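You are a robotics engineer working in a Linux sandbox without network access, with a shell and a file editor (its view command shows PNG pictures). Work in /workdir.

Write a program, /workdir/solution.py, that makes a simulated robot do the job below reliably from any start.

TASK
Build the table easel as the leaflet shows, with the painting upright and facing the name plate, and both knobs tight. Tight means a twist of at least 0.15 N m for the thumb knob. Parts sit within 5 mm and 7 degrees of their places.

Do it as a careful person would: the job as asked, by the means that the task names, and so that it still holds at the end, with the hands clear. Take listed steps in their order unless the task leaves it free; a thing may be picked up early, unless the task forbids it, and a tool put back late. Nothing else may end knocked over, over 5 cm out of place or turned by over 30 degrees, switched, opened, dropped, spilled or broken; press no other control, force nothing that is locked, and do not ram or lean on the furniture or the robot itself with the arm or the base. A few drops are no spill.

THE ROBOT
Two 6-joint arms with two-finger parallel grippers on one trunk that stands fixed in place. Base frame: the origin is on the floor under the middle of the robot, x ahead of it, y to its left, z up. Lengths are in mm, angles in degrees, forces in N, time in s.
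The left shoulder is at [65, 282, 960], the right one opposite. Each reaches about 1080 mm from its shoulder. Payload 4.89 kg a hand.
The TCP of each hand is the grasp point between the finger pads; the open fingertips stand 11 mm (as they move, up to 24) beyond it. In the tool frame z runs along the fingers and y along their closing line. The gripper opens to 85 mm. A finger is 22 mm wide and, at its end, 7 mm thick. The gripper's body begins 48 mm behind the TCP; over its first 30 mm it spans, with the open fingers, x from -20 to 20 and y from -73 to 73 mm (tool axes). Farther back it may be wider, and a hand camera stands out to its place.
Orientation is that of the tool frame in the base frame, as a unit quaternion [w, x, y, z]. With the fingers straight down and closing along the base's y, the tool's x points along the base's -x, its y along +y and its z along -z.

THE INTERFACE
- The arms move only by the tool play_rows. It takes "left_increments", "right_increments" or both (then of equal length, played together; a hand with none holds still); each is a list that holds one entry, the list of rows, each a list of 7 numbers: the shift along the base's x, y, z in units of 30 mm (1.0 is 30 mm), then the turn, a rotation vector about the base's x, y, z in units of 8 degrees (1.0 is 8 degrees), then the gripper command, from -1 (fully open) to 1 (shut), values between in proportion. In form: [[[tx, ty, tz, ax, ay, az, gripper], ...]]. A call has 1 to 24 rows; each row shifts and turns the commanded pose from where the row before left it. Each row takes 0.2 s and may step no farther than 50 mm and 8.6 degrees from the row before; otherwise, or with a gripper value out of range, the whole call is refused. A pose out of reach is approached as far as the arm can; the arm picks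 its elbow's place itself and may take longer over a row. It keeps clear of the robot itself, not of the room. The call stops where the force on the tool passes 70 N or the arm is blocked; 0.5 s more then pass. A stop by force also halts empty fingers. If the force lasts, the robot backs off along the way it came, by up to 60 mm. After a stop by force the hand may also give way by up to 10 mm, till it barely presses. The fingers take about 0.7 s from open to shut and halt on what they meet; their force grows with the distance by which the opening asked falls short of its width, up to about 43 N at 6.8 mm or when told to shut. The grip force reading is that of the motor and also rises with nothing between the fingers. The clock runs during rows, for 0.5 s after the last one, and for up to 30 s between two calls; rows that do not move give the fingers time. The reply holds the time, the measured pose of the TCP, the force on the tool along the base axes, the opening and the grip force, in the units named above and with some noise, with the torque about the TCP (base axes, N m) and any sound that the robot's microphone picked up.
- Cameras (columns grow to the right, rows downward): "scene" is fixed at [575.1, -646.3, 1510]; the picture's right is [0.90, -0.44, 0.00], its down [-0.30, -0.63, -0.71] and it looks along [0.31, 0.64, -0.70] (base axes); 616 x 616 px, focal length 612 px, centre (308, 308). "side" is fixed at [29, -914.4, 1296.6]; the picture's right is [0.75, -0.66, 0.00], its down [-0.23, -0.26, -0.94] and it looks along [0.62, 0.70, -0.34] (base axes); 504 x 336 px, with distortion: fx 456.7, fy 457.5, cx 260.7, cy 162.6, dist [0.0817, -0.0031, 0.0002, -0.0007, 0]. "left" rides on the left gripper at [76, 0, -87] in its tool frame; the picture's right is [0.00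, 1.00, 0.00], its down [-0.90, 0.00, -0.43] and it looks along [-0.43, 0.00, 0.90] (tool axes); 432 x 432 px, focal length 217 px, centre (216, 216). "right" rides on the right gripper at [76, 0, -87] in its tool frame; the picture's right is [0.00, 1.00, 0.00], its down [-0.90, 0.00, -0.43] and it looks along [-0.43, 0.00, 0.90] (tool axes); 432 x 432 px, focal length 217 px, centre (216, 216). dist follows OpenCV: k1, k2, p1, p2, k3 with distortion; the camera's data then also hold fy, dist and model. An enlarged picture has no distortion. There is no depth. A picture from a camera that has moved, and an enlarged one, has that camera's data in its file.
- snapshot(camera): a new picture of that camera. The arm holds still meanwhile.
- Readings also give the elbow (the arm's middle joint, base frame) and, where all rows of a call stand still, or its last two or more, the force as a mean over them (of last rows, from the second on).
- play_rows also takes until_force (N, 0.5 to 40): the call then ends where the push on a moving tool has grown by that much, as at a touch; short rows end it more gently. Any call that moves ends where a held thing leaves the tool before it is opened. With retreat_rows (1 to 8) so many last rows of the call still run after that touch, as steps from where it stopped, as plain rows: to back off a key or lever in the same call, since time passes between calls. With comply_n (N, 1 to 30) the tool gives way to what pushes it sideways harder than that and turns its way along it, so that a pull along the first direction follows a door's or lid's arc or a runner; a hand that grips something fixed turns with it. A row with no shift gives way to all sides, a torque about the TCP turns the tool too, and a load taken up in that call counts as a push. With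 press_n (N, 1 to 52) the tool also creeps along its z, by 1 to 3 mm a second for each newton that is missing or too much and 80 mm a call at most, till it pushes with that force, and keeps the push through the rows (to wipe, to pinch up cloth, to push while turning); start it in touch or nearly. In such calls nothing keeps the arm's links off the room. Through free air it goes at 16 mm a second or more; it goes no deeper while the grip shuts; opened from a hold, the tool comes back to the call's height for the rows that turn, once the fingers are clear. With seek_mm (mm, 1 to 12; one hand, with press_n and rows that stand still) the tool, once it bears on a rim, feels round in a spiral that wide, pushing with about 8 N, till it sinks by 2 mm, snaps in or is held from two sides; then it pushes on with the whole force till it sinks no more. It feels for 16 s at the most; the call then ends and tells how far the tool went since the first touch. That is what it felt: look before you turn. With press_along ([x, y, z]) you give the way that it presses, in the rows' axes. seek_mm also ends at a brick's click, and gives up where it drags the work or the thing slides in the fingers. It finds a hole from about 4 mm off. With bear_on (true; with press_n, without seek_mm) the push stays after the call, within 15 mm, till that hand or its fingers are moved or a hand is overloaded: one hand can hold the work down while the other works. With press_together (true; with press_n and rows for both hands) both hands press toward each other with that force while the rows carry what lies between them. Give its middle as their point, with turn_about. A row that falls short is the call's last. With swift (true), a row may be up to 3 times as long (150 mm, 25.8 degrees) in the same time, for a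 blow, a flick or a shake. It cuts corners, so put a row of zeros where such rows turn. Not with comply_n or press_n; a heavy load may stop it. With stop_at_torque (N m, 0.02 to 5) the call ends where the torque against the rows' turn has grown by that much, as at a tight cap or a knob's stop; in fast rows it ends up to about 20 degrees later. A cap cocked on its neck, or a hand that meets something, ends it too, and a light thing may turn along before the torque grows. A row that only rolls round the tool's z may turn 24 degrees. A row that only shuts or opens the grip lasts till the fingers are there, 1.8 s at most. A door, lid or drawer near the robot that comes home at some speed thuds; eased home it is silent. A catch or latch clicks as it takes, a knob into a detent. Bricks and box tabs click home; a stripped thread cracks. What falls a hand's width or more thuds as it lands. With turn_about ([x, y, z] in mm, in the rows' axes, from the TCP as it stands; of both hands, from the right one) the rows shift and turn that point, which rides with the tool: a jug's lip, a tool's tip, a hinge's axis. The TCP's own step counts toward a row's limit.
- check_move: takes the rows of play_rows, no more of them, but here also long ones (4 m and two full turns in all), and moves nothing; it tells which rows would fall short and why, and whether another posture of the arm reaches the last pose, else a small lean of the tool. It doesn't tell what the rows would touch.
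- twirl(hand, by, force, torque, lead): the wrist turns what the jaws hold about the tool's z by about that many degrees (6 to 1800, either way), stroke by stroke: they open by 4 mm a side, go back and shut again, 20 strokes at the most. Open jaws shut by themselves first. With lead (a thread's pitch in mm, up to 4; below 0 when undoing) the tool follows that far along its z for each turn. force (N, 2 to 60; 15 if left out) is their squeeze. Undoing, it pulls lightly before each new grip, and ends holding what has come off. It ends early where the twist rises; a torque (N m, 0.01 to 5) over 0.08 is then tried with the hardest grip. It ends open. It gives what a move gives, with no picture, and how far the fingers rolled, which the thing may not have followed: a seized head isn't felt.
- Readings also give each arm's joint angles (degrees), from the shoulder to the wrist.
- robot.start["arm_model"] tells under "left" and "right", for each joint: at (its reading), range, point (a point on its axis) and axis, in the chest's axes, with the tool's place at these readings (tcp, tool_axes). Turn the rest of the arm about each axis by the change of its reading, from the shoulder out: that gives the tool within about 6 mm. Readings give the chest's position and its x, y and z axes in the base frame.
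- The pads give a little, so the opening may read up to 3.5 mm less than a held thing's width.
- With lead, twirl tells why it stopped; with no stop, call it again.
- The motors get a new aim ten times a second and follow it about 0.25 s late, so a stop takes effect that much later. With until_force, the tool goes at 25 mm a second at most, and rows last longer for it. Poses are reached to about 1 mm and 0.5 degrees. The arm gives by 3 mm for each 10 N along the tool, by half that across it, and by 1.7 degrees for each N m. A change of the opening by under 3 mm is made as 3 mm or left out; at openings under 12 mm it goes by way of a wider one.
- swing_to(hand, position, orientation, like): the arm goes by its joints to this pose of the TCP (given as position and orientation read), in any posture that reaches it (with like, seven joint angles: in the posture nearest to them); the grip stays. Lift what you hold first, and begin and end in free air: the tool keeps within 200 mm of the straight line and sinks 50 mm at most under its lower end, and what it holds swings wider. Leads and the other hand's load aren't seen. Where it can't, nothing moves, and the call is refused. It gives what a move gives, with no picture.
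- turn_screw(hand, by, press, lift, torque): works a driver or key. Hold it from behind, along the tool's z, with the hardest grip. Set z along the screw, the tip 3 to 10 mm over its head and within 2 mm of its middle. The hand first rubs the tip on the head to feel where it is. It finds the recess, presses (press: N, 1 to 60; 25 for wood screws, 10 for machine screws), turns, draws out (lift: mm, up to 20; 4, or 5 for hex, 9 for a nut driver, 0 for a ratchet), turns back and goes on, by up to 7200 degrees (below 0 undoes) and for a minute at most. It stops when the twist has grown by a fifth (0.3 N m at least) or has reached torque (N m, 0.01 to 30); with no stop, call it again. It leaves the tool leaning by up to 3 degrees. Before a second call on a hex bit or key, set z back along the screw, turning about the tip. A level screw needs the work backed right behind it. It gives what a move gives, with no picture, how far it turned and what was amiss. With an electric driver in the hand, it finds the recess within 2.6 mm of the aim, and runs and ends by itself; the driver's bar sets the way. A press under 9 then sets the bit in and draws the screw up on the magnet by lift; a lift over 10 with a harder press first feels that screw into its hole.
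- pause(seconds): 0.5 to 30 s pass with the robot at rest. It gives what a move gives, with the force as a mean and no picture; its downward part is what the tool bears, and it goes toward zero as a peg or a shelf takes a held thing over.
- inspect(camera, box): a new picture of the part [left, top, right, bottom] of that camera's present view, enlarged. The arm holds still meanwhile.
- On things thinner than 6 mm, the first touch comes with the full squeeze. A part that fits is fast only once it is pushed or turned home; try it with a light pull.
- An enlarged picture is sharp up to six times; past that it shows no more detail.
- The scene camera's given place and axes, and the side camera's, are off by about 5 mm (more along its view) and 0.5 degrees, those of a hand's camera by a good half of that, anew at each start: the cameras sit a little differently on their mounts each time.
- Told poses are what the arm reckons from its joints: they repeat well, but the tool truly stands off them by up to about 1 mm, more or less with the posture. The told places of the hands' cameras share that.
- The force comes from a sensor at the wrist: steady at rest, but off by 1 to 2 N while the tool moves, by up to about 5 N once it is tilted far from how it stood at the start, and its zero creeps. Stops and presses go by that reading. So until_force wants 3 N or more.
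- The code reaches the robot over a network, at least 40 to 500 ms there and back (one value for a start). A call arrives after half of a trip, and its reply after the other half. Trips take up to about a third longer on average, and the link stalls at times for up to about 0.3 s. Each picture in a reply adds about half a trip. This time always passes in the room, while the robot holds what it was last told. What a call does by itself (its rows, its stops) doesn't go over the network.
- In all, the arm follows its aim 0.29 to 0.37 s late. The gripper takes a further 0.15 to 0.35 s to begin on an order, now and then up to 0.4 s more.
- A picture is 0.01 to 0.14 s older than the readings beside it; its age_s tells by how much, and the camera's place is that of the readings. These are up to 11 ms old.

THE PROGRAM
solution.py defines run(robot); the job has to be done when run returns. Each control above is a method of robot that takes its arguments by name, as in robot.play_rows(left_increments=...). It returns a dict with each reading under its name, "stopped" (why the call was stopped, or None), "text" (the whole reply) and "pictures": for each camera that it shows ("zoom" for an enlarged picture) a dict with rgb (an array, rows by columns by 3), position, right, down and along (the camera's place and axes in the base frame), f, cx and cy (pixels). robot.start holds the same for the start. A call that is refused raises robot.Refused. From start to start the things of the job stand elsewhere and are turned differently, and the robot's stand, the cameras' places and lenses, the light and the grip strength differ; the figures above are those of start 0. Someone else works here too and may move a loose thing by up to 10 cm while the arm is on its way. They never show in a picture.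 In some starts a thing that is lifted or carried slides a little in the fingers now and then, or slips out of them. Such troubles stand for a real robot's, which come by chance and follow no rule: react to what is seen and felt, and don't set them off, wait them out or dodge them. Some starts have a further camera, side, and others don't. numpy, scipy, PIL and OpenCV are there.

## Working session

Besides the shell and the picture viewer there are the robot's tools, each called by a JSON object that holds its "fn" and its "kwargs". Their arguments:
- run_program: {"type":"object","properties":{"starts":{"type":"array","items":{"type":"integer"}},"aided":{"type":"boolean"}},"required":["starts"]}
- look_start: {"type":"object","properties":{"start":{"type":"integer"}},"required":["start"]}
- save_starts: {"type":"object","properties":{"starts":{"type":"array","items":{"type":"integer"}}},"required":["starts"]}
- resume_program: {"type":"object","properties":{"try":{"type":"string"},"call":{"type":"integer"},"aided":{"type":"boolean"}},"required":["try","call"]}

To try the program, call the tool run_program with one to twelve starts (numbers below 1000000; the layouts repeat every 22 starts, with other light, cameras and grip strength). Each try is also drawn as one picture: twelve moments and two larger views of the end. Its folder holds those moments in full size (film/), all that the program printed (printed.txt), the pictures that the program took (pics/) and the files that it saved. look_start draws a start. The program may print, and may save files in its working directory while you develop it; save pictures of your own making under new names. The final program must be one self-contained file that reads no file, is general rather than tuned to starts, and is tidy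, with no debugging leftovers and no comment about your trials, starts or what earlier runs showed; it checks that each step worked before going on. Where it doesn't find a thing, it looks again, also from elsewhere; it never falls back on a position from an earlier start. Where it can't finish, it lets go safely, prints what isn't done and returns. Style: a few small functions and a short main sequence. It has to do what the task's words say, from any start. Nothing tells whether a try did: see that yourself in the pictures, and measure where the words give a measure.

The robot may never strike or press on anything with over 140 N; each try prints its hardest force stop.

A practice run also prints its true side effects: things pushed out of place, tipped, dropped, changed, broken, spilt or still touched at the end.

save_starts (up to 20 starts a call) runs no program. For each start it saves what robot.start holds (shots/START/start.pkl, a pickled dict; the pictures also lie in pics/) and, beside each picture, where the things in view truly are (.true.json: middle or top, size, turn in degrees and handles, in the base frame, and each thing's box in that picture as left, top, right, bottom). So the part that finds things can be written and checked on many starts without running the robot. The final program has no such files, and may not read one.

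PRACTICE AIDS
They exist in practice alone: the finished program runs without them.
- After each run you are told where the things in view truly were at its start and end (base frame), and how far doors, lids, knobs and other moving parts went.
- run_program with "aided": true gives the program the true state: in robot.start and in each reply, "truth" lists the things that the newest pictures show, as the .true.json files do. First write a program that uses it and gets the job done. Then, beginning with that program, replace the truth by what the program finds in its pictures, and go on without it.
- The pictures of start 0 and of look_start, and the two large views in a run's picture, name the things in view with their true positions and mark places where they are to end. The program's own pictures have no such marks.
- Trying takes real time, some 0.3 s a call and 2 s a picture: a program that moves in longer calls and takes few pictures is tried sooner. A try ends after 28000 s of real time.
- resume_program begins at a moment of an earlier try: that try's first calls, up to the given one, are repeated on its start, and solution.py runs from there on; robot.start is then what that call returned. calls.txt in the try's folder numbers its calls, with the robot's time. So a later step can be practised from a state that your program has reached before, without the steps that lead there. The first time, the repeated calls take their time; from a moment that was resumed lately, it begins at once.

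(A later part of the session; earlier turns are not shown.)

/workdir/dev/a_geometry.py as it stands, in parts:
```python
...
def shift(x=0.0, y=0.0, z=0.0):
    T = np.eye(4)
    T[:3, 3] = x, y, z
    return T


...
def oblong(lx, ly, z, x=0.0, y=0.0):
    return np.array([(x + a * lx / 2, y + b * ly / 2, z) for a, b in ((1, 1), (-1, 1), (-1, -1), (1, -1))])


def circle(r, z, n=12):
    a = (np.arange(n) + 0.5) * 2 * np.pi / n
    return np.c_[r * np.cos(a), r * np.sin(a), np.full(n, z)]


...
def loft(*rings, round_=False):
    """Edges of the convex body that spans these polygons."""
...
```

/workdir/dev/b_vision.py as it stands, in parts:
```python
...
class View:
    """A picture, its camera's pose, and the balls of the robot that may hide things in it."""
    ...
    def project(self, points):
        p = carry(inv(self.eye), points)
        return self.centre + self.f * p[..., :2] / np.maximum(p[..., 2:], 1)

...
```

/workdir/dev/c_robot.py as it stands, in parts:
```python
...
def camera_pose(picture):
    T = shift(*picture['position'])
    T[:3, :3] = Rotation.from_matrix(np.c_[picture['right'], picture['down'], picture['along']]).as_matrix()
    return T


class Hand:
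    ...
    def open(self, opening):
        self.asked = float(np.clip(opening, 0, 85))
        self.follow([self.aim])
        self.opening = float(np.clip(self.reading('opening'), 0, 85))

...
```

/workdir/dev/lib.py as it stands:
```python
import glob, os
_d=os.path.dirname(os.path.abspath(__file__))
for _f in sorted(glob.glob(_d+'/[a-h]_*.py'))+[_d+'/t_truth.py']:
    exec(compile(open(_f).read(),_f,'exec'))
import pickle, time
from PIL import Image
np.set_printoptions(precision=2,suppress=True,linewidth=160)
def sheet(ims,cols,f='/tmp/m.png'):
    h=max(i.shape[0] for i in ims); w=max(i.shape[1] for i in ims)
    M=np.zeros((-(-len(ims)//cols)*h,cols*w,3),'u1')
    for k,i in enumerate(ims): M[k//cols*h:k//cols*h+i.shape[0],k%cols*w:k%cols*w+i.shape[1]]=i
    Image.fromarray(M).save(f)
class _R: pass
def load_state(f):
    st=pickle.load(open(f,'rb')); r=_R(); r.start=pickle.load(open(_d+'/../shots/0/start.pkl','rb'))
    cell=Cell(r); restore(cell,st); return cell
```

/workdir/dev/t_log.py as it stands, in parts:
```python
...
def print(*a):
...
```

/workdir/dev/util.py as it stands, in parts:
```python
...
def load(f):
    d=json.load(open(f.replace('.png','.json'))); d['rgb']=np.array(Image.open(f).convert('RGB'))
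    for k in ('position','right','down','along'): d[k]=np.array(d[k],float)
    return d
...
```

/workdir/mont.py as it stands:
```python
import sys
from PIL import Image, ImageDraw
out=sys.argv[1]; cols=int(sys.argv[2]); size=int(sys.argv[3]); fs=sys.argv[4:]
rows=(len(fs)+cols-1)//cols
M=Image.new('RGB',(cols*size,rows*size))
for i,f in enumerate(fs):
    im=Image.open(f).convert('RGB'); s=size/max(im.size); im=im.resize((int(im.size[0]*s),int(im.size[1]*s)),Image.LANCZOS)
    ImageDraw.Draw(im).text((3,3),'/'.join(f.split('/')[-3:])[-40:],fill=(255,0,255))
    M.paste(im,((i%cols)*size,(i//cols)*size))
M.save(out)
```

```bash
cd /workdir && python mont.py /tmp/m.png 3 560 runs/014_start1/f064_plate.jpg runs/014_start1/f065_base.jpg runs/014_start1/f066_plate.jpg runs/014_start2/f076_plate.jpg runs/014_start2/f077_base.jpg runs/014_start2/f078_plate.jpg; sed -n 166,194p runs/014_start1/log.txt | cut -c1-200
```

```text
plate left lean 40 yaw 0
    fit#64 [288] t=818 locate plate q=0.82 moved [-4.84 -2.8  -0.03] [-0.01 -0.01  0.35] err [-4.85 -2.79 -0.03] yaw -78.7/-79.0 z[748.0, 782.0]
    fit#65 [296] t=835 sight_bearer base q=0.70 moved [ 0.53 -0.58  0.28] [-0.07 -0.14 -0.51] err [-0.44 -1.71 -0.25] yaw 134.2/134.0 z[740.0, 770.0]
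    fit#66 [297] t=835 check_hold plate q=0.58 moved [ 1.97 -0.77  0.92] [ 0.56 -0.35  0.01] err [6.46 2.2  0.89] yaw 134.8/135.0 z[792.0, 826.0]
      [301] stop: stopped in row 3 (left hand): the force on the tool changed by as much F [0.4, -0.2, 0.8] M [0.07, 0.12, 0.0] op 70.0
   peck [0. 0.] above seat 11.3
      [304] stop: stopped in row 4 (left hand): the force on the tool changed by as much F [0.3, 0.2, 1.9] M [0.09, 0.07, 0.01] op 70.0
   peck [0.  0.9] above seat 11.5
      [306] off aim [-1.38 -0.54 -0.73] [-0.04  0.25  0.18] rest 2 {} F [0.2, -0.3, 0.5]
      [307] stop: stopped in row 4 (left hand): the force on the tool changed by as much F [0.2, 0.2, 2.1] M [0.06, 0.1, 0.02] op 70.0
   peck [ 0.  -0.9] above seat 11.4
      [310] stop: stopped in row 4 (left hand): the force on the tool changed by as much F [0.5, 0.2, 1.3] M [0.04, 0.09, 0.01] op 70.0
   peck [0.9 0. ] above seat 11.2
      [313] stop: stopped in row 4 (left hand): the force on the tool changed by as much F [0.7, -0.1, 1.2] M [0.06, 0.13, -0.02] op 70.0
   peck [-0.9  0. ] above seat 11.2
      [316] stop: stopped in row 4 (left hand): the force on the tool changed by as much F [0.1, 0.4, 0.7] M [-0.01, 0.09, 0.04] op 70.0
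   peck [0.9 0.9] above seat 11.2
      [319] stop: stopped in row 4 (left hand): the force on the tool changed by as much F [0.2, -0.3, 1.7] M [0.09, 0.05, 0.02] op 70.0
   peck [-0.9 -0.9] above seat 11.3
      [322] stop: stopped in row 4 (left hand): the force on the tool changed by as much F [0.7, -0.3, 1.1] M [0.12, 0.1, -0.05] op 70.0
   peck [ 0.9 -0.9] above seat 11.4
      [324] off aim [-0.62 -0.44 -1.02] [-0.    0.15  0.19] rest 2 {} F [0.5, -0.3, 0.0]
      [325] stop: stopped in row 3 (left hand): the force on the tool changed by as much F [-0.2, -0.2, 2.2] M [0.14, 0.08, -0.02] op 70.0
   peck [-0.9  0.9] above seat 11.5
      [328] stop: stopped in row 3 (left hand): the force on the tool changed by as much F [0.2, 0.4, 1.9] M [0.07, 0.09, 0.03] op 70.0
   peck [0.  1.8] above seat 11.2
      [331] stop: stopped in row 3 (left hand): the force on the tool changed by as much F [0.2, 0.1, 1.8] M [0.04, 0.08, 0.01] op 70.0
   peck [ 0.  -1.8] above seat 11.4
TROUBLE the plate does not go in
```

View /tmp/m.png

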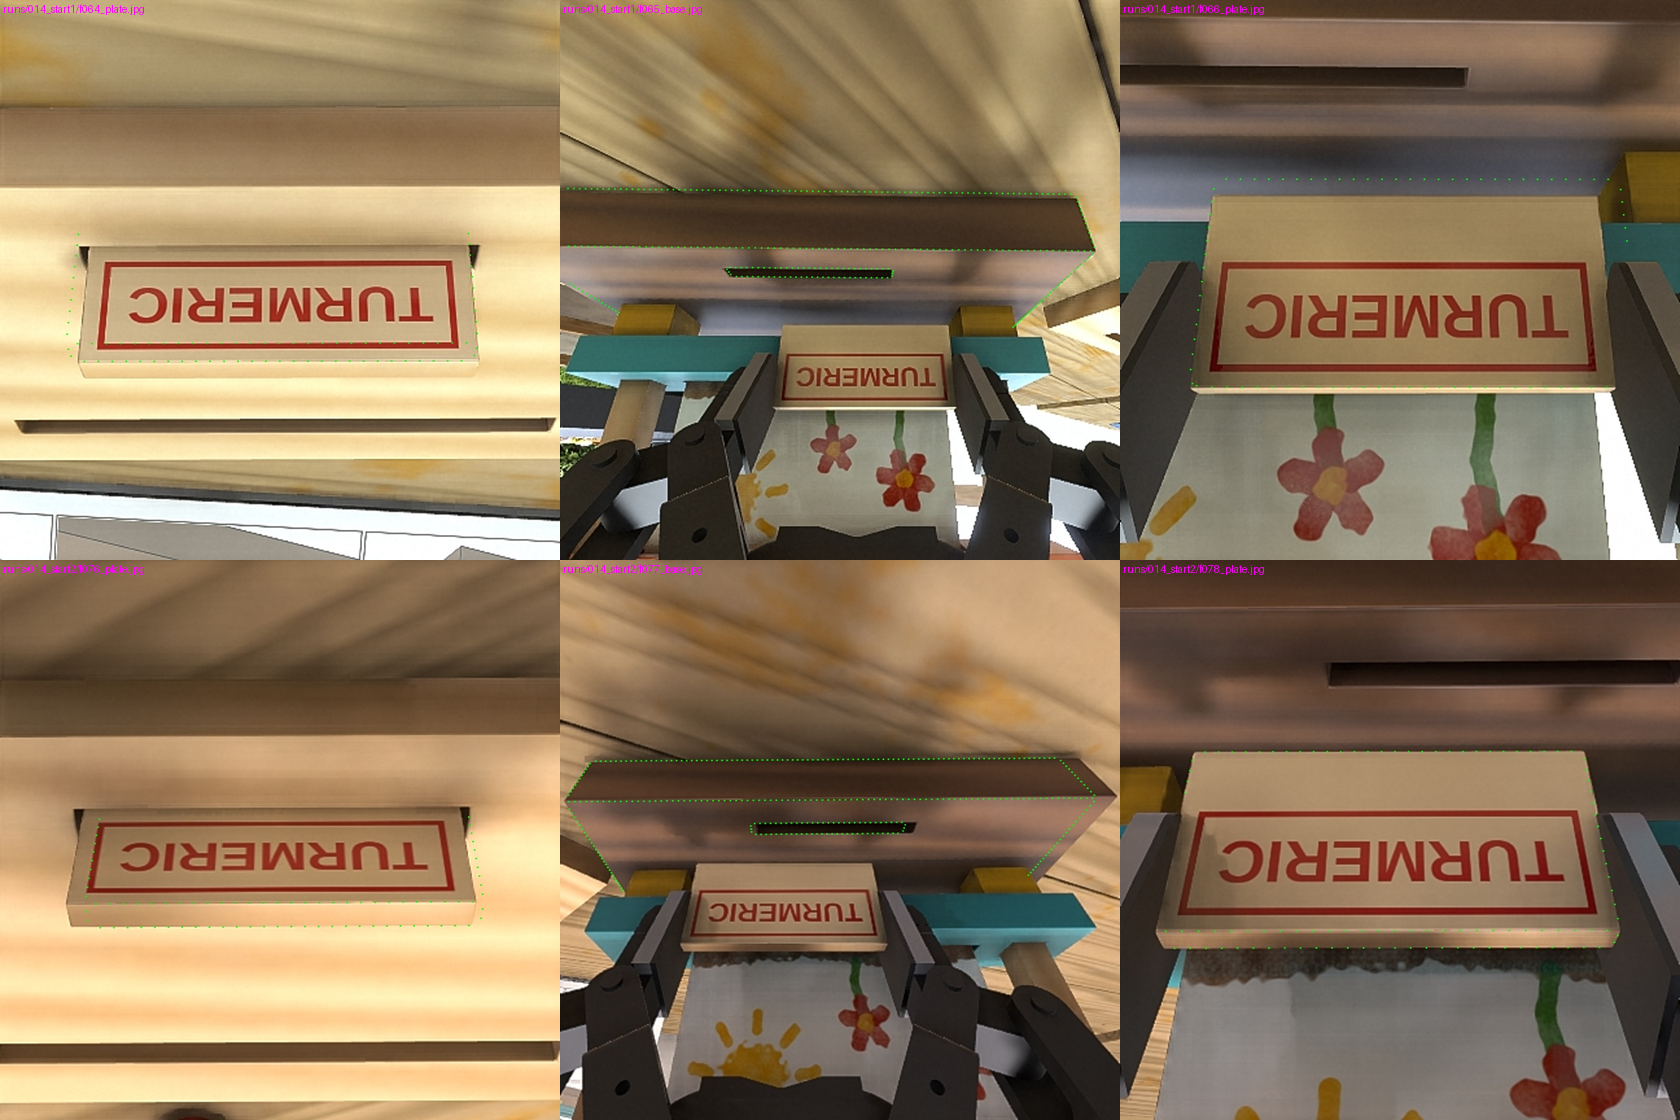

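```bash
cd /workdir && ls runs/014_start1/pics | wc -l; ls runs/014_start1/pics | head -20; head -30 runs/014_start1/calls.txt | cut -c1-150; cat dev/o_refit.py dev/o_calib.py; ls -la --time-style=full-iso runs/014_start1 | awk '{print $7,$9}' | sort | head -100 | tail -90 | tr '\n' ' '
```

```text
150
000_left.json
000_left.png
000_right.json
000_right.png
000_scene.json
000_scene.png
000_side.json
000_side.png
005_zoom.json
005_zoom.png
007_zoom.json
007_zoom.png
010_zoom.json
010_zoom.png
014_zoom.json
014_zoom.png
018_zoom.json
018_zoom.png
021_zoom.json
021_zoom.png
1 2.0 s play_rows
2 4.0 s play_rows
3 8.3 s play_rows
4 8.4 s inspect
5 12.9 s play_rows
6 13.1 s inspect
7 15.2 s play_rows
8 15.3 s inspect
9 21.0 s play_rows
10 22.4 s play_rows
11 22.6 s inspect
12 27.9 s play_rows
13 32.8 s play_rows
14 33.0 s inspect
15 37.5 s play_rows
16 37.7 s inspect
17 39.7 s play_rows
18 39.9 s inspect
19 45.6 s play_rows
20 45.8 s inspect
21 61.1 s play_rows
22 64.9 s play_rows
23 65.1 s inspect
24 66.6 s play_rows
25 68.6 s play_rows
26 70.7 s play_rows
27 72.3 s play_rows
28 75.2 s play_rows
29 75.3 s inspect
30 76.5 s play_rows
from lib import *
import sys
for run in sys.argv[1:]:
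  for f in pickle.load(open(f'../runs/{run}/fits.pkl','rb')):
    p=Part(f['kind'],f['before']); V=[undump(v) for v in f['views']]; O=[Part(*o) for o in f['others']]
    fr=f['freedoms'].copy()
    if f['caller']=='check_hold': fr[3]*=1.5/norm(fr[3][:3])
    t=time.time(); q=fit(p,V,O,fr); t=time.time()-t
    print(f['n'],f['caller'],f['kind'],'q %.2f->%.2f'%(f['q'],q),'t %.2f'%t,'moved',*gap(f['before'],p.T),'err',p.middle()-f['truth']['centre'] if f['truth'] else None)
from lib import *
ims=[]; CL=[]
for s in (0,3,4,12):
    D=pickle.load(open(f'../runs/007_start{s}/data.pkl','rb'))
    lens={}
    for h in ('left','right'):
        parts=true_parts(D['truth']); base=parts['base']; T0=base.T
        views=[undump(d) for d in D['calib'][h]]
        L=D['mount'][h]; others=[p for p in parts.values() if p is not base]
        if not views: print(s,h,'none'); continue
        t=time.time()
        for it in range(2):
            d,r=lens_error(base,views,others)
            L=shift(*d)@turn(r,L[:3,3])@L
            for v in views: v.eye=v.tool@L
        print(s,h,len(views),'mount',D['mount'][h][:3,3],'err',*gap(D['mount'][h],L),'base',*gap(T0,base.T),round(time.time()-t,1))
        for v in views:
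            c=Part('base',base.T); q=fit(c,[v],others,lying(c,3,2,1)); print('     ',round(q,2),*gap(base.T,c.T))
            CL.append((s,'base',c,v,others))
        lens[h]=L
    for name,h,d in D['close']:
        if h not in lens: continue
        v=undump(d); v.eye=v.tool@lens[h]; p=parts[name]; T0=p.T; others=[o for o in parts.values() if o is not p]
        q=fit(p,[v],others,lying(p,6,5,.3)); print('  ',name,h,round(q,2),*gap(T0,p.T))
        CL.append((s,name,p,v,others))
        if s in (3,12): ims.append(overlay(v,[p],others))
sheet(ims[:16],4)
pickle.dump([(s,n,p.kind,p.T,dump(v),[(o.kind,o.T) for o in oo]) for s,n,p,v,oo in CL],open('/tmp/close.pkl','wb'))
  00:00:00.000000000 calls.txt 00:00:00.000000000 film.png 10:49:40.316248938 .. 10:49:40.322456315 solution.py 10:50:56.415456381 f001_ledge.jpg 10:51:10.758116980 f002_ledge.jpg 10:51:23.564517530 f003_rail.jpg 10:51:39.966232471 f004_rail.jpg 10:51:54.407520800 f005_base.jpg 10:52:10.072845475 f006_base.jpg 10:52:10.077241748 state_site.pkl 10:52:15.705018583 f007_post.jpg 10:52:30.448123529 f008_base.jpg 10:52:31.594265018 f009_post.jpg 10:52:45.491102728 f010_post.jpg 10:52:45.494706751 state_post1.pkl 10:52:48.767001741 f011_post.jpg 10:53:02.688650839 f012_base.jpg 10:53:03.809860411 f013_post.jpg 10:53:16.923345460 f014_post.jpg 10:53:16.926425632 state_post2.pkl 10:53:20.889952587 f015_collar.jpg 10:53:31.885521652 f016_collar.jpg 10:53:42.401017733 f017_collar.jpg 10:53:56.273587036 f018_post.jpg 10:53:57.760311439 f019_collar.jpg 10:54:29.742494264 f020_collar.jpg 10:54:29.744844396 state_collar1.pkl 10:54:33.491064786 f021_collar.jpg 10:54:48.876408650 f022_post.jpg 10:54:49.776767524 f023_collar.jpg 10:55:17.824263173 f024_collar.jpg 10:55:17.830873300 state_collar2.pkl 10:55:24.487541791 f025_ledge.jpg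 10:55:38.040426295 f026_post.jpg 10:55:41.478023114 f027_post.jpg 10:55:42.471567404 f028_ledge.jpg 10:56:04.633467466 f029_ledge.jpg 10:56:04.636722198 state_ledge.pkl 10:56:12.601585395 f030_painting.jpg 10:56:36.369755075 f031_ledge.jpg 10:56:37.581855742 f032_painting.jpg 10:56:53.389023908 f033_painting.jpg 10:56:53.391730280 state_painting.pkl 10:57:02.327690502 f034_bar.jpg 10:57:19.254724799 f035_post.jpg 10:57:22.982054835 f036_post.jpg 10:57:24.100809515 f037_bar.jpg 10:57:42.957255032 f038_bar.jpg 10:57:42.960027164 state_bar.pkl 10:57:48.885694213 f039_rail.jpg 10:58:08.459243813 f040_post.jpg 10:58:12.586756975 f041_post.jpg 10:58:13.598394729 f042_rail.jpg 10:58:31.095616354 f043_rail.jpg 10:58:31.098207335 state_rail.pkl 10:58:34.729957433 f044_knob.jpg 10:58:34.764271480 f045_knob.jpg 10:58:34.797035241 f046_knob.jpg 10:58:50.153458185 f047_post.jpg 10:58:51.281241651 f048_knob.jpg 11:04:12.772404300 f049_knob.jpg 11:04:12.797905628 f050_knob.jpg 11:04:12.821104354 f051_knob.jpg 11:04:12.823321606 state_knob1.pkl 11:04:19.726224773 f052_knob.jpg 11:04:19.754299143 f053_knob.jpg 11:04:19.785296906 f054_knob.jpg 11:04:33.234586595 f055_post.jpg 11:04:33.941974411 f056_knob.jpg 11:11:00.533257813 f057_knob.jpg 11:11:00.556302936 f058_knob.jpg 11:11:00.585247080 f059_knob.jpg 11:11:00.587625142 state_knob2.pkl 11:11:09.021521004 f060_crest.jpg 11:11:25.232243479 f061_rail.jpg 11:11:26.157292850 f062_crest.jpg 11:11:40.495006446 f063_crest.jpg 11:11:40.497359127 state_crest.pkl 11:11:44.708061049 f064_plate.jpg 11:12:06.911654620 f065_base.jpg 11:12:07.851548103 pics 11:12:07.885194007 f066_plate.jpg 11:13:12.418400674 log.txt 11:13:12.418400674 printed.txt 11:13:12.436308499 fits.pkl 11:14:19.808311340 film 11:14:19.836311341 . 
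```

```bash
cd /workdir && head -12 runs/014_start1/log.txt | cut -c1-200; head -12 runs/014_start2/log.txt | cut -c1-200; grep "fit#" runs/014_start2/log.txt | cut -c1-170
```

```text
left lens (array([-2.44,  3.06, -1.06]), array([-0.02,  0.43, -0.2 ]))
right lens (array([-2.72,  2.09,  2.06]), array([-0.23,  0.03, -0.1 ]))
    fit#1 [23] t=65 locate ledge q=0.98 moved [ 0.4  -1.26 -0.31] [ 0.16  0.01 -0.01] err [ 0.56 -1.25  0.77] yaw -87.9/-88.0 z[740.0, 758.0]
      [24] off aim [-0.46  1.2  -0.28] [-0.17 -0.19  0.07] rest 1 {} F [-0.4, -0.2, 0.2]
    fit#2 [29] t=75 check_hold ledge q=0.99 moved [-0.19 -0.48 -0.18] [-0.04  0.04 -0.07] err [-0.22 -1.23  0.5 ] yaw -90.1/-90.0 z[769.0, 787.0]
      [31] stop: stopped in row 5 (left hand): the force on the tool changed by as much F [-0.1, 0.2, 0.1] M [-0.06, -0.02, 0.01] op 41.9
      [34] off aim [-0.5   1.3  -0.24] [-0.16 -0.   -0.22] rest 2 {} F [0.3, -0.3, -0.5]
    fit#3 [35] t=84 locate rail q=0.88 moved [ 0.34 -1.25 -0.06] [-0.02 -0.    0.5 ] err [ 0.34 -1.25 -0.06] yaw 92.5/92.0 z[740.0, 752.0]
      [40] off aim [-0.7   1.7  -0.74] [-0.24  0.08  0.32] rest 1 {} F [-0.1, 0.1, -0.1]
    fit#4 [42] t=96 check_hold rail q=0.84 moved [-0.13 -0.21  1.16] [ 0.45 -0.01  0.1 ] err [ 0.04 -0.7   0.43] yaw 89.9/90.0 z[770.0, 784.0]
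      [44] stop: stopped in row 5 (left hand): the force on the tool changed by as much F [-0.4, 0.4, 0.9] M [-0.14, -0.05, 0.0] op 25.9
      [47] off aim [ 0.69 -1.03 -0.31] [ 0.32  0.14 -0.35] rest 2 {} F [-0.6, -0.4, 0.3]
      [7] off aim [ 0.33 -0.26 -0.03] [-0.21 -0.04 -0.35] rest 3 {} F [0.9, 0.0, -0.1]
left lens (array([ 1.62,  0.95, -0.22]), array([0.29, 0.29, 0.26]))
right lens (array([ 4.24,  1.93, -3.71]), array([-0.02,  0.04, -0.01]))
      [20] off aim [ 0.5  -1.1   0.09] [-0.    0.   -0.19] rest 2 {} F [0.8, 0.1, 0.5]
    fit#1 [21] t=60 locate ledge q=0.99 moved [1.17 0.78 0.17] [ 0.18 -0.02 -0.66] err [1.16 0.75 0.17] yaw -95.7/-95.0 z[740.0, 758.0]
    fit#2 [27] t=70 check_hold ledge q=0.99 moved [0.4  1.76 0.3 ] [ 0.02 -0.02 -0.11] err [0.75 1.64 0.26] yaw -150.3/-150.0 z[769.0, 788.0]
      [29] stop: stopped in row 5 (left hand): the force on the tool changed by as much F [0.4, 0.7, 1.2] M [-0.01, -0.15, 0.03] op 42.1
    fit#3 [33] t=79 locate base q=0.81 moved [ 1.    4.43 -0.16] [ 0.06  0.22 -0.56] err [1.97 2.27 2.72] yaw -53.1/-52.0 z[740.0, 770.0]
      [37] off aim [2.22 0.08 2.14] [ 0.24 -0.32 -0.01] rest 1 {} F [5.5, 3.2, 4.5]
    fit#4 [41] t=93 locate base q=0.90 moved [ 3.63 -0.17  0.07] [-0.04 -0.06  0.09] err [2.61 0.84 0.07] yaw -67.4/-67.0 z[740.0, 770.0]
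== state site call 41 t 92.8
post 1 left lean 15 yaw 0
    fit#1 [21] t=60 locate ledge q=0.99 moved [1.17 0.78 0.17] [ 0.18 -0.02 -0.66] err [1.16 0.75 0.17] yaw -95.7/-95.0 z[740.0, 758.0]
    fit#2 [27] t=70 check_hold ledge q=0.99 moved [0.4  1.76 0.3 ] [ 0.02 -0.02 -0.11] err [0.75 1.64 0.26] yaw -150.3/-150.0 z[769.0, 788.0]
    fit#3 [33] t=79 locate base q=0.81 moved [ 1.    4.43 -0.16] [ 0.06  0.22 -0.56] err [1.97 2.27 2.72] yaw -53.1/-52.0 z[740.0, 770.0]
    fit#4 [41] t=93 locate base q=0.90 moved [ 3.63 -0.17  0.07] [-0.04 -0.06  0.09] err [2.61 0.84 0.07] yaw -67.4/-67.0 z[740.0, 770.0]
    fit#5 [43] t=98 locate post q=0.87 moved [2.36 1.31 0.11] [ 0.05  0.15 -0.09] err [2.6  1.23 0.11] yaw -104.1/-104.0 z[746.0, 932.0]
    fit#6 [50] t=110 sight_bearer base q=0.89 moved [-1.32  0.33  0.18] [0.15 0.13 0.1 ] err [1.33 1.13 0.25] yaw -67.3/-67.0 z[740.0, 770.0]
    fit#7 [51] t=110 check_hold post q=0.84 moved [-1.91  0.38 -0.83] [-0.21  0.21 -0.01] err [1.68 1.36 0.94] yaw -67.5/-68.0 z[790.0, 976.0]
    fit#8 [62] t=124 locate post q=0.91 moved [-0.96 -0.63  0.05] [-0.32 -0.13  0.4 ] err [0.67 0.83 1.23] yaw -67.0/-67.0 z[746.0, 932.0]
    fit#9 [64] t=128 locate post q=0.89 moved [1.68 1.49 0.12] [ 0.04  0.12 -0.43] err [1.88 1.43 0.12] yaw -104.4/-104.0 z[746.0, 932.0]
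    fit#10 [71] t=138 sight_bearer base q=0.85 moved [-0.53 -0.63  0.08] [-0.37 -0.2  -0.  ] err [0.75 0.6  0.33] yaw -67.3/-67.0 z[740.0, 770.0]
    fit#11 [72] t=138 check_hold post q=0.78 moved [-1.7   0.52  1.76] [-0.19  0.23  0.01] err [1.24 1.82 1.06] yaw -67.3/-67.0 z[792.0, 978.0]
    fit#12 [80] t=148 locate post q=0.89 moved [ 0.04 -0.75  0.  ] [-0.12 -0.08 -0.3 ] err [0.28 1.27 1.58] yaw -67.6/-67.0 z[746.0, 932.0]
    fit#13 [84] t=158 locate collar q=0.64 moved [1.59 1.   0.09] [ 0.06 -0.04  0.27] err [1.58 0.99 0.09] yaw -125.7/-126.0 z[740.0, 760.0]
    fit#15 [97] t=180 locate collar q=0.88 moved [1.25 1.24 0.09] [-0.02 -0.04 -0.62] err [1.24 1.25 0.09] yaw -127.6/-127.0 z[740.0, 760.0]
    fit#16 [103] t=190 sight_bearer post q=0.78 moved [ 0.75 -0.05  0.37] [-0.03  0.13  1.17] err [2.02 1.08 0.37] yaw -65.8/-67.0 z[746.0, 932.0]
    fit#17 [104] t=190 check_hold collar q=0.79 moved [1.67 2.42 1.05] [ 0.26 -0.12 -0.18] err [2.49 2.36 0.7 ] yaw -67.2/-67.0 z[954.0, 974.0]
    fit#18 [113] t=210 locate collar q=0.68 moved [ 0.55 -0.31  0.12] [ 0.01 -0.04 -0.68] err [ 3.37  2.13 -0.84] yaw -66.3/-67.0 z[770.0, 790.0]
    fit#19 [115] t=215 locate collar q=0.92 moved [2.32 0.86 0.06] [-0.01 -0.06 -0.69] err [2.31 0.86 0.06] yaw 64.3/65.0 z[740.0, 760.0]
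    fit#20 [121] t=226 sight_bearer post q=0.80 moved [1.12 0.21 0.5 ] [-0.04  0.11  1.36] err [1.66 1.76 0.5 ] yaw -66.2/-67.0 z[746.0, 932.0]
    fit#21 [122] t=226 check_hold collar q=0.81 moved [ 0.44  1.87 -0.29] [ 0.2   0.07 -0.11] err [2.46 2.58 0.99] yaw 112.2/112.0 z[952.0, 972.0]
    fit#22 [131] t=246 locate collar q=0.83 moved [-1.07 -1.25 -0.05] [ 0.02 -0.05 -0.55] err [0.76 1.18 0.86] yaw 113.1/113.0 z[770.0, 790.0]
    fit#23 [133] t=250 locate ledge q=0.99 moved [ 0.72 -1.77  0.19] [ 0.08 -0.16 -0.23] err [0.69 1.22 0.19] yaw -150.2/-150.0 z[740.0, 758.0]
    fit#24 [139] t=262 sight_bearer post q=0.87 moved [-1.83  0.25  0.68] [ 0.3   0.1  -1.12] err [1.54 0.89 0.68] yaw -66.9/-67.0 z[746.0, 932.0]
    fit#25 [141] t=264 sight_bearer post q=0.67 moved [0.1  0.41 0.46] [ 0.17  0.07 -0.94] err [2.02 0.95 0.46] yaw -67.2/-67.0 z[746.0, 932.0]
    fit#26 [142] t=264 check_hold ledge q=0.99 moved [1.41 0.38 0.93] [-0.04  0.02 -0.22] err [1.31 0.45 0.37] yaw 113.2/113.0 z[953.0, 972.0]
    fit#27 [151] t=282 locate ledge q=0.99 moved [-0.65  1.09 -0.09] [-0.03  0.   -0.02] err [2.02 1.23 0.86] yaw 112.6/113.0 z[790.0, 808.0]
    fit#28 [154] t=290 locate painting q=0.97 moved [ 1.08  0.04 -0.01] [-0.05 -0.1   0.32] err [ 1.    0.08 -0.01] yaw -115.7/-116.0 z[746.0, 836.0]
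    fit#29 [161] t=302 sight_bearer ledge q=0.88 moved [-2.1  -2.6   0.37] [-0.01 -0.23  0.19] err [-0.12 -1.37  1.23] yaw 112.8/113.0 z[790.0, 808.0]
    fit#30 [162] t=302 check_hold painting q=0.92 moved [1.1  0.25 1.51] [-0.05 -0.03 -0.25] err [-0.11 -1.32  2.13] yaw -67.4/-67.0 z[830.0, 920.0]
    fit#31 [173] t=316 locate painting q=0.98 moved [-0.91 -1.51  0.03] [ 0.04 -0.1   0.03] err [-0.46 -1.17  1.56] yaw -66.8/-67.0 z[796.0, 886.0]
    fit#32 [176] t=324 locate bar q=1.00 moved [0.6  1.35 0.17] [ 0.15 -0.01 -0.06] err [0.6  1.33 0.17] yaw 85.9/86.0 z[740.0, 756.0]
    fit#33 [183] t=338 sight_bearer post q=0.88 moved [-0.43  0.53  0.24] [ 0.14  0.1  -0.13] err [1.4  0.76 0.24] yaw -67.1/-67.0 z[746.0, 932.0]
    fit#34 [185] t=340 sight_bearer post q=0.84 moved [-0.62  0.97  0.58] [ 0.25 -0.08  0.83] err [1.37 1.28 0.58] yaw -66.3/-67.0 z[746.0, 932.0]
    fit#35 [186] t=340 check_hold bar q=0.97 moved [ 1.78 -0.96  1.49] [ 0.25  0.11 -0.44] err [1.53 0.28 1.41] yaw -67.7/-67.0 z[954.0, 970.0]
    fit#36 [204] t=373 locate bar q=0.97 moved [-0.65  1.11  0.04] [ 0.13  0.06 -0.01] err [1.95 0.93 0.67] yaw -67.2/-67.0 z[877.0, 893.0]
    fit#37 [206] t=376 locate rail q=0.92 moved [2.22 1.11 0.03] [-0.12 -0.04 -0.44] err [2.22 1.12 0.03] yaw 106.6/107.0 z[740.0, 752.0]
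    fit#39 [218] t=398 locate rail q=0.90 moved [ 2.33  0.61 -0.06] [-0.03  0.01 -0.53] err [ 2.33  0.61 -0.06] yaw 93.5/94.0 z[740.0, 752.0]
    fit#40 [224] t=408 sight_bearer post q=0.86 moved [ 1.56 -0.66  0.45] [ 0.32  0.14 -0.35] err [2.32 0.38 0.44] yaw -67.4/-67.0 z[746.0, 932.0]
    fit#41 [226] t=409 sight_bearer post q=0.67 moved [ 0.66 -0.74  0.44] [ 0.29  0.22 -1.23] err [2.27 0.72 0.44] yaw -67.6/-67.0 z[746.0, 932.0]
    fit#42 [227] t=409 check_hold rail q=0.94 moved [ 1.55 -0.18  1.01] [-0.08 -0.03 -0.36] err [1.66 0.79 1.21] yaw 112.5/113.0 z[954.0, 966.0]
    fit#43 [235] t=420 locate rail q=0.86 moved [-0.95  1.4   0.04] [-0.02 -0.   -0.03] err [1.28 1.7  0.82] yaw 112.9/113.0 z[912.0, 924.0]
    fit#44 [238] t=429 locate knob q=0.47 moved [ 2.37 -0.06  0.03] [-0.04  0.01  0.03] err [ 2.37 -0.05  0.03] yaw -119.0/-134.0 z[740.0, 760.0]
    fit#45 [238] t=429 locate knob q=0.44 moved [2.25 0.07 0.03] [ 0.    0.01 -1.9 ] err [2.25 0.07 0.03] yaw -110.9/-134.0 z[740.0, 760.0]
    fit#46 [238] t=429 locate knob q=0.42 moved [ 2.33 -0.08  0.03] [0.01 0.01 2.48] err [ 2.33 -0.08  0.03] yaw -126.5/-134.0 z[740.0, 760.0]
    fit#48 [245] t=442 locate knob q=0.50 moved [ 2.17 -0.13  0.04] [-0.02  0.03 -0.59] err [ 2.18 -0.13  0.04] yaw -119.6/-134.0 z[740.0, 760.0]
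    fit#49 [245] t=442 locate knob q=0.40 moved [ 2.14 -0.07  0.03] [ 0.    0.   -1.79] err [ 2.14 -0.07  0.03] yaw -110.8/-134.0 z[740.0, 760.0]
    fit#50 [245] t=442 locate knob q=0.41 moved [ 2.32 -0.32  0.02] [-0.01 -0.    2.38] err [ 2.32 -0.32  0.02] yaw -126.6/-134.0 z[740.0, 760.0]
    fit#52 [252] t=455 locate knob q=0.55 moved [2.2  0.19 0.03] [-0.01  0.04 -0.96] err [2.21 0.19 0.03] yaw -120.0/-134.0 z[740.0, 760.0]
    fit#53 [252] t=455 locate knob q=0.41 moved [2.16 0.25 0.03] [ 0.01  0.01 -2.48] err [2.16 0.25 0.03] yaw -111.5/-134.0 z[740.0, 760.0]
    fit#54 [252] t=455 locate knob q=0.42 moved [ 2.31 -0.04  0.03] [ 0.   -0.    2.35] err [ 2.31 -0.04  0.03] yaw -126.6/-134.0 z[740.0, 760.0]
    fit#55 [258] t=464 check_hold knob q=0.82 moved [-2.54 -2.77  3.64] [-0.21  0.06 -0.03] err [-1.4  -1.08  4.62] yaw -119.0/-133.0 z[770.0, 791.0]
    fit#56 [265] t=472 locate knob q=0.46 moved [2.86 0.68 0.03] [-0.03  0.01  0.36] err [ 1.86 -1.31  0.03] yaw -118.6/-133.0 z[740.0, 760.0]
    fit#57 [265] t=472 locate knob q=0.39 moved [2.74 1.14 0.02] [-0.    0.01 -3.95] err [ 1.75 -0.86  0.02] yaw -113.0/-133.0 z[740.0, 760.0]
    fit#58 [265] t=472 locate knob q=0.42 moved [2.71 0.97 0.03] [-0.01  0.02  4.28] err [ 1.71 -1.03  0.03] yaw -124.7/-133.0 z[740.0, 760.0]
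    fit#60 [272] t=484 locate knob q=0.46 moved [ 1.59 -0.81  0.03] [0.   0.03 0.04] err [ 1.59 -0.81  0.03] yaw 60.0/45.0 z[740.0, 760.0]
    fit#61 [272] t=484 locate knob q=0.35 moved [ 1.63 -0.64  0.02] [-0.    0.01 -3.03] err [ 1.63 -0.64  0.02] yaw 67.0/45.0 z[740.0, 760.0]
    fit#62 [272] t=484 locate knob q=0.32 moved [ 2.2  -0.63  0.01] [-0.01 -0.01  0.95] err [ 2.19 -0.63  0.01] yaw 50.9/45.0 z[740.0, 760.0]
    fit#64 [279] t=494 locate knob q=0.46 moved [ 1.91 -0.79  0.02] [0.01 0.01 0.18] err [ 1.91 -0.8   0.02] yaw 60.2/45.0 z[740.0, 760.0]
    fit#65 [279] t=494 locate knob q=0.31 moved [ 2.61 -0.84  0.02] [-0.   -0.01 -0.56] err [ 2.61 -0.84  0.02] yaw 69.4/45.0 z[740.0, 760.0]
    fit#66 [279] t=494 locate knob q=0.33 moved [ 2.57 -0.8   0.01] [-0.   -0.01  1.42] err [ 2.57 -0.8   0.01] yaw 51.4/45.0 z[740.0, 760.0]
    fit#68 [286] t=505 locate knob q=0.47 moved [ 1.88 -1.25  0.03] [-0.01  0.01  0.11] err [ 1.89 -1.25  0.03] yaw 60.1/45.0 z[740.0, 760.0]
    fit#69 [286] t=505 locate knob q=0.42 moved [ 1.79 -1.12  0.02] [-0.01  0.01 -3.61] err [ 1.79 -1.12  0.02] yaw 66.4/45.0 z[740.0, 760.0]
    fit#70 [286] t=505 locate knob q=0.45 moved [ 1.82 -1.05  0.02] [-0.01  0.01  4.12] err [ 1.82 -1.05  0.02] yaw 54.1/45.0 z[740.0, 760.0]
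    fit#72 [293] t=516 locate crest q=0.62 moved [0.94 1.83 0.08] [ 0.01  0.02 -0.06] err [0.95 1.82 0.47] yaw -104.1/-104.0 z[757.0, 818.0]
    fit#73 [300] t=528 sight_bearer rail q=0.93 moved [-0.18 -0.13  0.02] [0.01 0.02 0.04] err [1.11 1.57 0.84] yaw 112.9/113.0 z[912.0, 924.0]
    fit#74 [301] t=528 check_hold crest q=0.69 moved [1.18 0.74 2.14] [-0.94 -0.28 -0.03] err [1.06 1.3  1.53] yaw 112.4/112.0 z[945.0, 1006.0]
    fit#75 [321] t=552 locate crest q=0.72 moved [-1.26  2.55 -0.  ] [-0.03 -0.02 -0.27] err [0.73 2.26 2.24] yaw 112.1/112.0 z[915.0, 976.0]
    fit#76 [324] t=559 locate plate q=0.82 moved [3.88 0.58 0.  ] [0.02 0.02 0.27] err [3.89 0.58 0.  ] yaw -115.7/-116.0 z[748.0, 782.0]
    fit#77 [331] t=571 sight_bearer base q=0.72 moved [ 2.98 -3.62 -0.08] [ 0.08 -0.11 -0.16] err [ 3.7  -3.04  0.26] yaw -67.5/-67.0 z[740.0, 770.0]
    fit#78 [332] t=571 check_hold plate q=0.70 moved [-1.8  -2.11  3.41] [ 0.   -0.11  0.02] err [-0.27 -1.34  3.93] yaw -67.7/-67.0 z[792.0, 826.0]
```

```bash
cd /workdir && for r in 014_start2 007_start0 007_start3 007_start4 007_start12; do echo $r; ls -la --time-style=full-iso runs/$r | awk '{print $7,$9}' | sort | grep -v "^00:00\|^ " | sed -n '1,4p;$p'; done; ls runs/014_start2/pics | head -24 | tr '\n' ' '; cat runs/014_start2/pics/005_zoom.json; ps aux | head -20
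```

```text
014_start2
10:49:39.374575157 solution.py
10:49:40.316248938 ..
10:50:50.530986452 f001_ledge.jpg
10:51:05.515119530 f002_ledge.jpg
11:04:33.564286613 .
007_start0
09:50:13.261457136 solution.py
09:50:13.824958929 printed.txt
09:51:52.272776465 pics
09:51:52.308102663 data.pkl
10:49:40.316248938 ..
007_start3
09:50:12.949878273 solution.py
09:50:13.529780808 printed.txt
09:52:32.735339926 pics
09:52:32.756104369 data.pkl
10:49:40.316248938 ..
007_start4
09:50:12.904981221 solution.py
09:50:13.482382964 printed.txt
09:51:36.787690029 pics
09:51:36.816102010 data.pkl
10:49:40.316248938 ..
007_start12
09:50:12.527272851 solution.py
09:50:13.130385583 printed.txt
09:52:11.276953767 pics
09:52:11.296103464 data.pkl
10:49:40.316248938 ..
000_left.json 000_left.png 000_right.json 000_right.png 000_scene.json 000_scene.png 000_side.json 000_side.png 005_zoom.json 005_zoom.png 007_zoom.json 007_zoom.png 010_zoom.json 010_zoom.png 014_zoom.json 014_zoom.png 019_zoom.json 019_zoom.png 021_zoom.json 021_zoom.png 024_zoom.json 024_zoom.png 028_zoom.json 028_zoom.png {"position": [858.6, 215.7, 994.6], "right": [0.9842, -0.1772, 0.0001], "down": [-0.153, -0.8492, 0.5054], "along": [-0.0895, -0.4974, -0.8629], "f": 354.8, "cx": 232.4, "cy": 348.5, "age_s": 0.043}USER       PID %CPU %MEM    VSZ   RSS TTY      STAT START   TIME COMMAND
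root         1  0.3  0.3  65000 13108 ?        S<Ll 09:18   0:25 /process_api --firecracker-init --addr 0.0.0.0:2024 --max-ws-buffer-size 32768 --block-local-connections --log-vsock-port 5002 --control-vsock-port 5001 --listen-vsock-port 2024 --tcp-readiness-only --auth-required
root         2  0.0  0.0      0     0 ?        S    09:18   0:00 [kthreadd]
root         3  0.0  0.0      0     0 ?        S    09:18   0:00 [pool_workqueue_release]
root         4  0.0  0.0      0     0 ?        I<   09:18   0:00 [kworker/R-rcu_gp]
root         5  0.0  0.0      0     0 ?        I<   09:18   0:00 [kworker/R-sync_wq]
root         6  0.0  0.0      0     0 ?        I<   09:18   0:00 [kworker/R-kvfree_rcu_reclaim]
root         7  0.0  0.0      0     0 ?        I<   09:18   0:00 [kworker/R-slub_flushwq]
root         8  0.0  0.0      0     0 ?        I<   09:18   0:00 [kworker/R-netns]
root        10  0.0  0.0      0     0 ?        I<   09:18   0:00 [kworker/0:0H-kblockd]
root        13  0.0  0.0      0     0 ?        I<   09:18   0:00 [kworker/R-mm_percpu_wq]
root        14  0.0  0.0      0     0 ?        S    09:18   0:00 [ksoftirqd/0]
root        15  0.0  0.0      0     0 ?        I    09:18   0:00 [rcu_preempt]
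root        16  0.0  0.0      0     0 ?        S    09:18   0:00 [rcu_exp_par_gp_kthread_worker/0]
root        17  0.0  0.0      0     0 ?        S    09:18   0:00 [rcu_exp_gp_kthread_worker]
root        18  0.0  0.0      0     0 ?        S    09:18   0:00 [migration/0]
root        19  0.0  0.0      0     0 ?        I<   09:18   0:00 [kworker/R-vmap_drain]
root        20  0.0  0.0      0     0 ?        I<   09:18   0:00 [kworker/R-vmap_drain_helpers]
root        21  0.0  0.0      0     0 ?        S    09:18   0:00 [cpuhp/0]
root        22  0.0  0.0      0     0 ?        S    09:18   0:00 [cpuhp/1]
```

```bash
cd /workdir && python mont.py /tmp/m.png 2 800 shots/2/pics/*left.png shots/5/pics/*right.png runs/014_start2/f077_base.jpg runs/014_start2/pics/005_zoom.png; ls shots/2/pics
```

```text
000_left.json
000_left.png
000_left.true.json
000_right.json
000_right.png
000_right.true.json
000_scene.json
000_scene.png
000_scene.true.json
000_side.json
000_side.png
000_side.true.json
```

View /tmp/m.png

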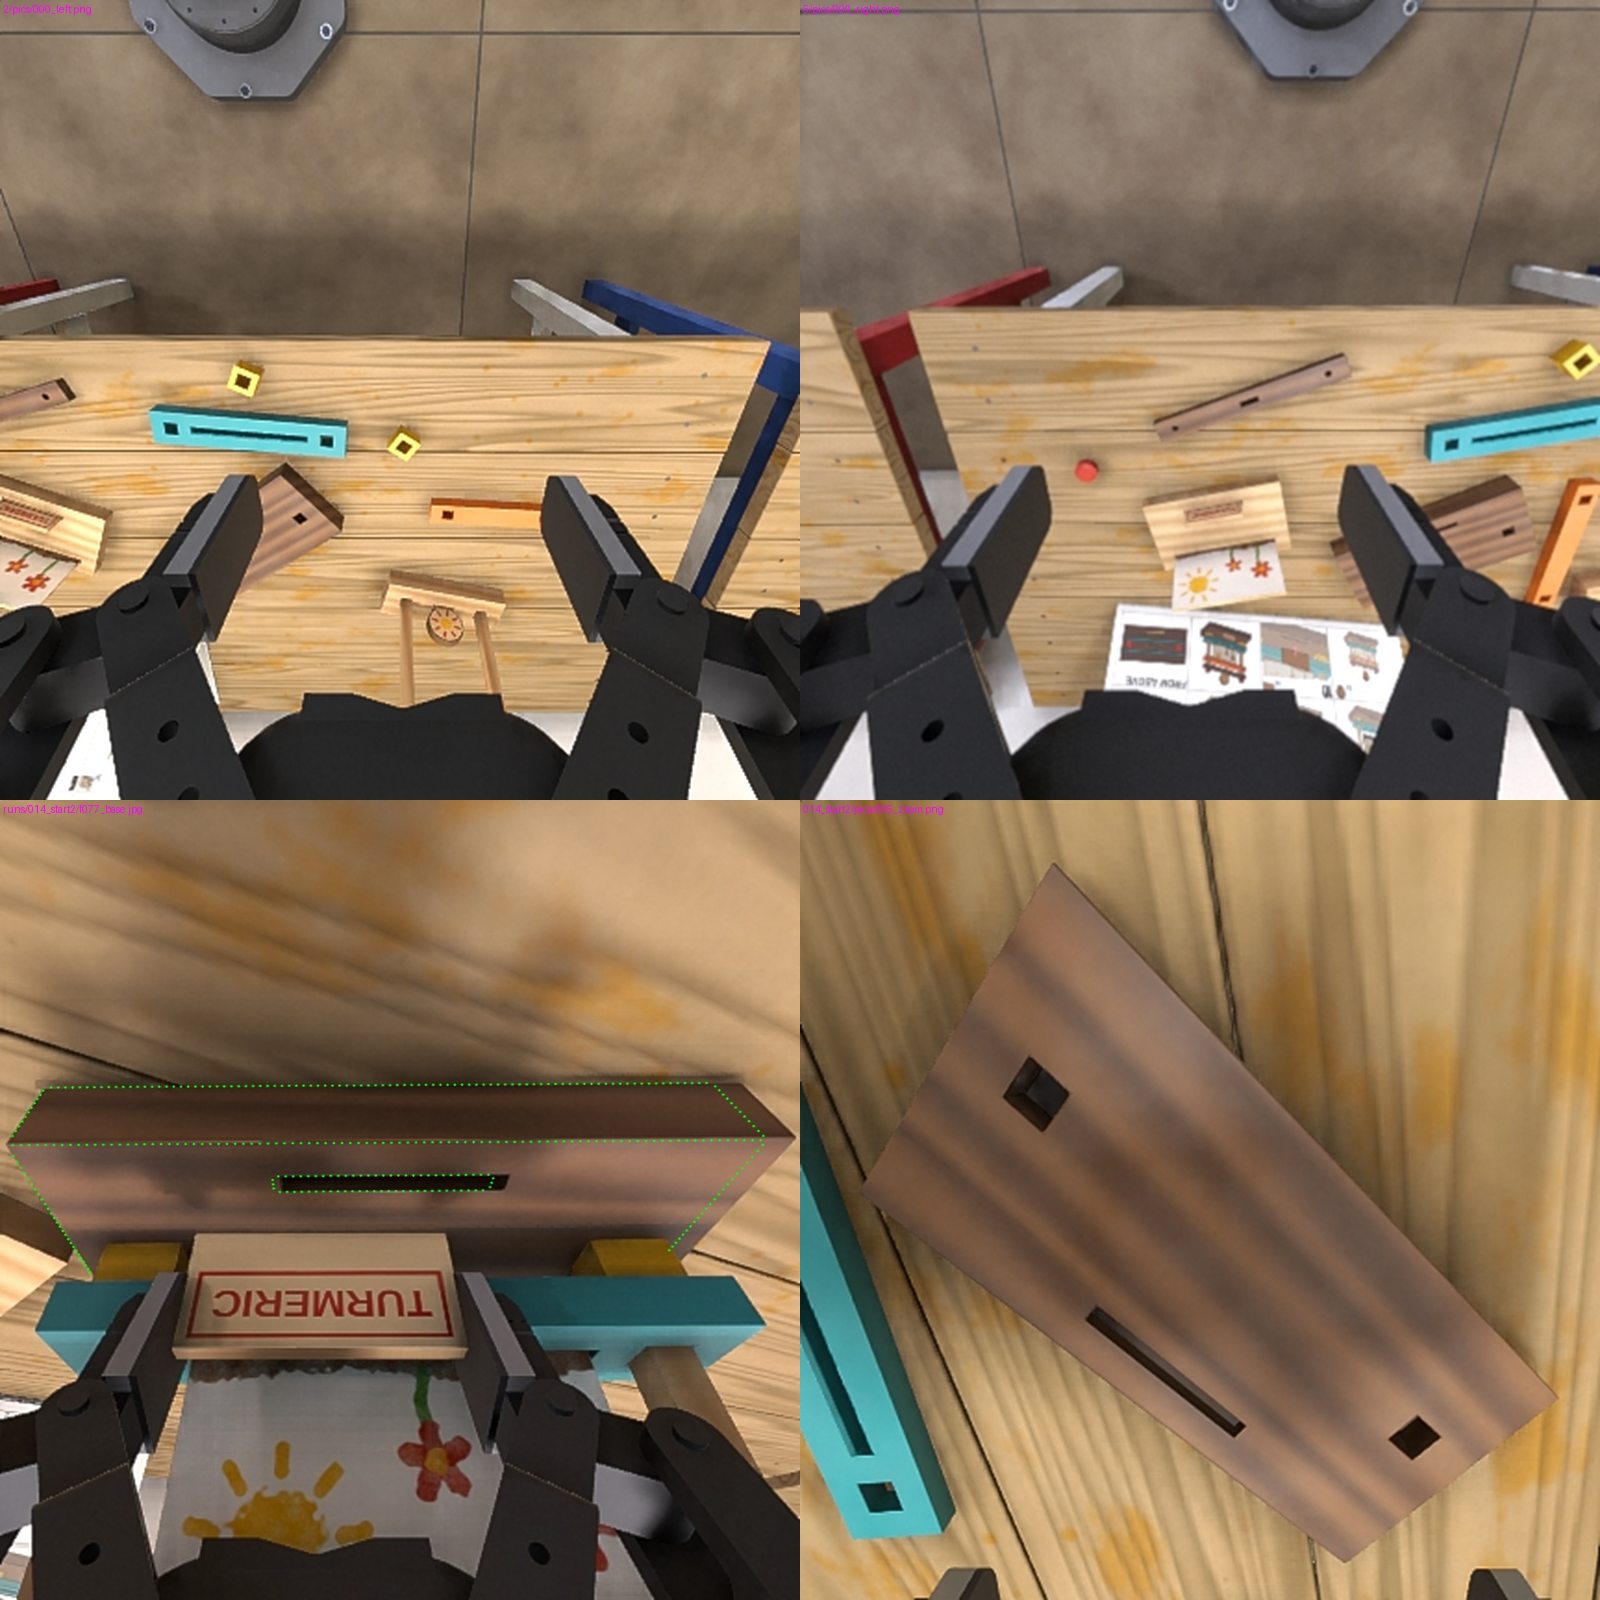

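```bash
cd /workdir/dev && cat > o_fing.py <<'EOF'
from lib import *
ims=[]
for s,h in ((2,'left'),(5,'right'),(7,'left')):
    st=pickle.load(open(f'../shots/{s}/start.pkl','rb')); pic=st['pictures'][h]
    T=shift(*st[h+'_position']); T[:3,:3]=Rotation.from_quat(np.roll(st[h+'_orientation'],-1)).as_matrix()
    M=inv(T)@camera_pose(pic); print(M, pic['f'], pic['cx'], pic['cy'], st[h+'_opening'])
    v=View(pic,M,np.zeros((0,4)))
    S=8
    im=cv2.resize(pic['rgb'],None,fx=S,fy=S,interpolation=cv2.INTER_CUBIC)
    im=(255*(im/255.)**0.55).astype('u1')
    for sg in (1,-1):
        box=np.array(loft(oblong(22,7,11-37.5,0,sg*46),oblong(22,7,11,0,sg*46)))
        for u,w in (v.project(box[:,:3])+.5)*S-.5: cv2.circle(im,(int(u),int(w)),2,(0,255,0),-1)
    ims+= [im[245*S:360*S,60*S:160*S], im[245*S:360*S,275*S:375*S]]
sheet(ims[:4],2)
EOF
python o_fing.py
```

```text
[[ -0.    -0.9   -0.43  75.63]
 [  1.    -0.    -0.     0.75]
 [ -0.    -0.43   0.9  -86.65]
 [  0.     0.     0.     1.  ]] 216.8 216.0 216.0 85.1
[[  0.    -0.9   -0.43  75.4 ]
 [  1.     0.     0.    -0.6 ]
 [ -0.    -0.43   0.9  -87.7 ]
 [  0.     0.     0.     1.  ]] 216.8 216.0 216.0 85.1
[[  0.    -0.9   -0.43  75.9 ]
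 [  1.     0.    -0.     0.  ]
 [  0.    -0.43   0.9  -86.4 ]
 [  0.     0.     0.     1.  ]] 216.8 216.0 216.0 85.2
```

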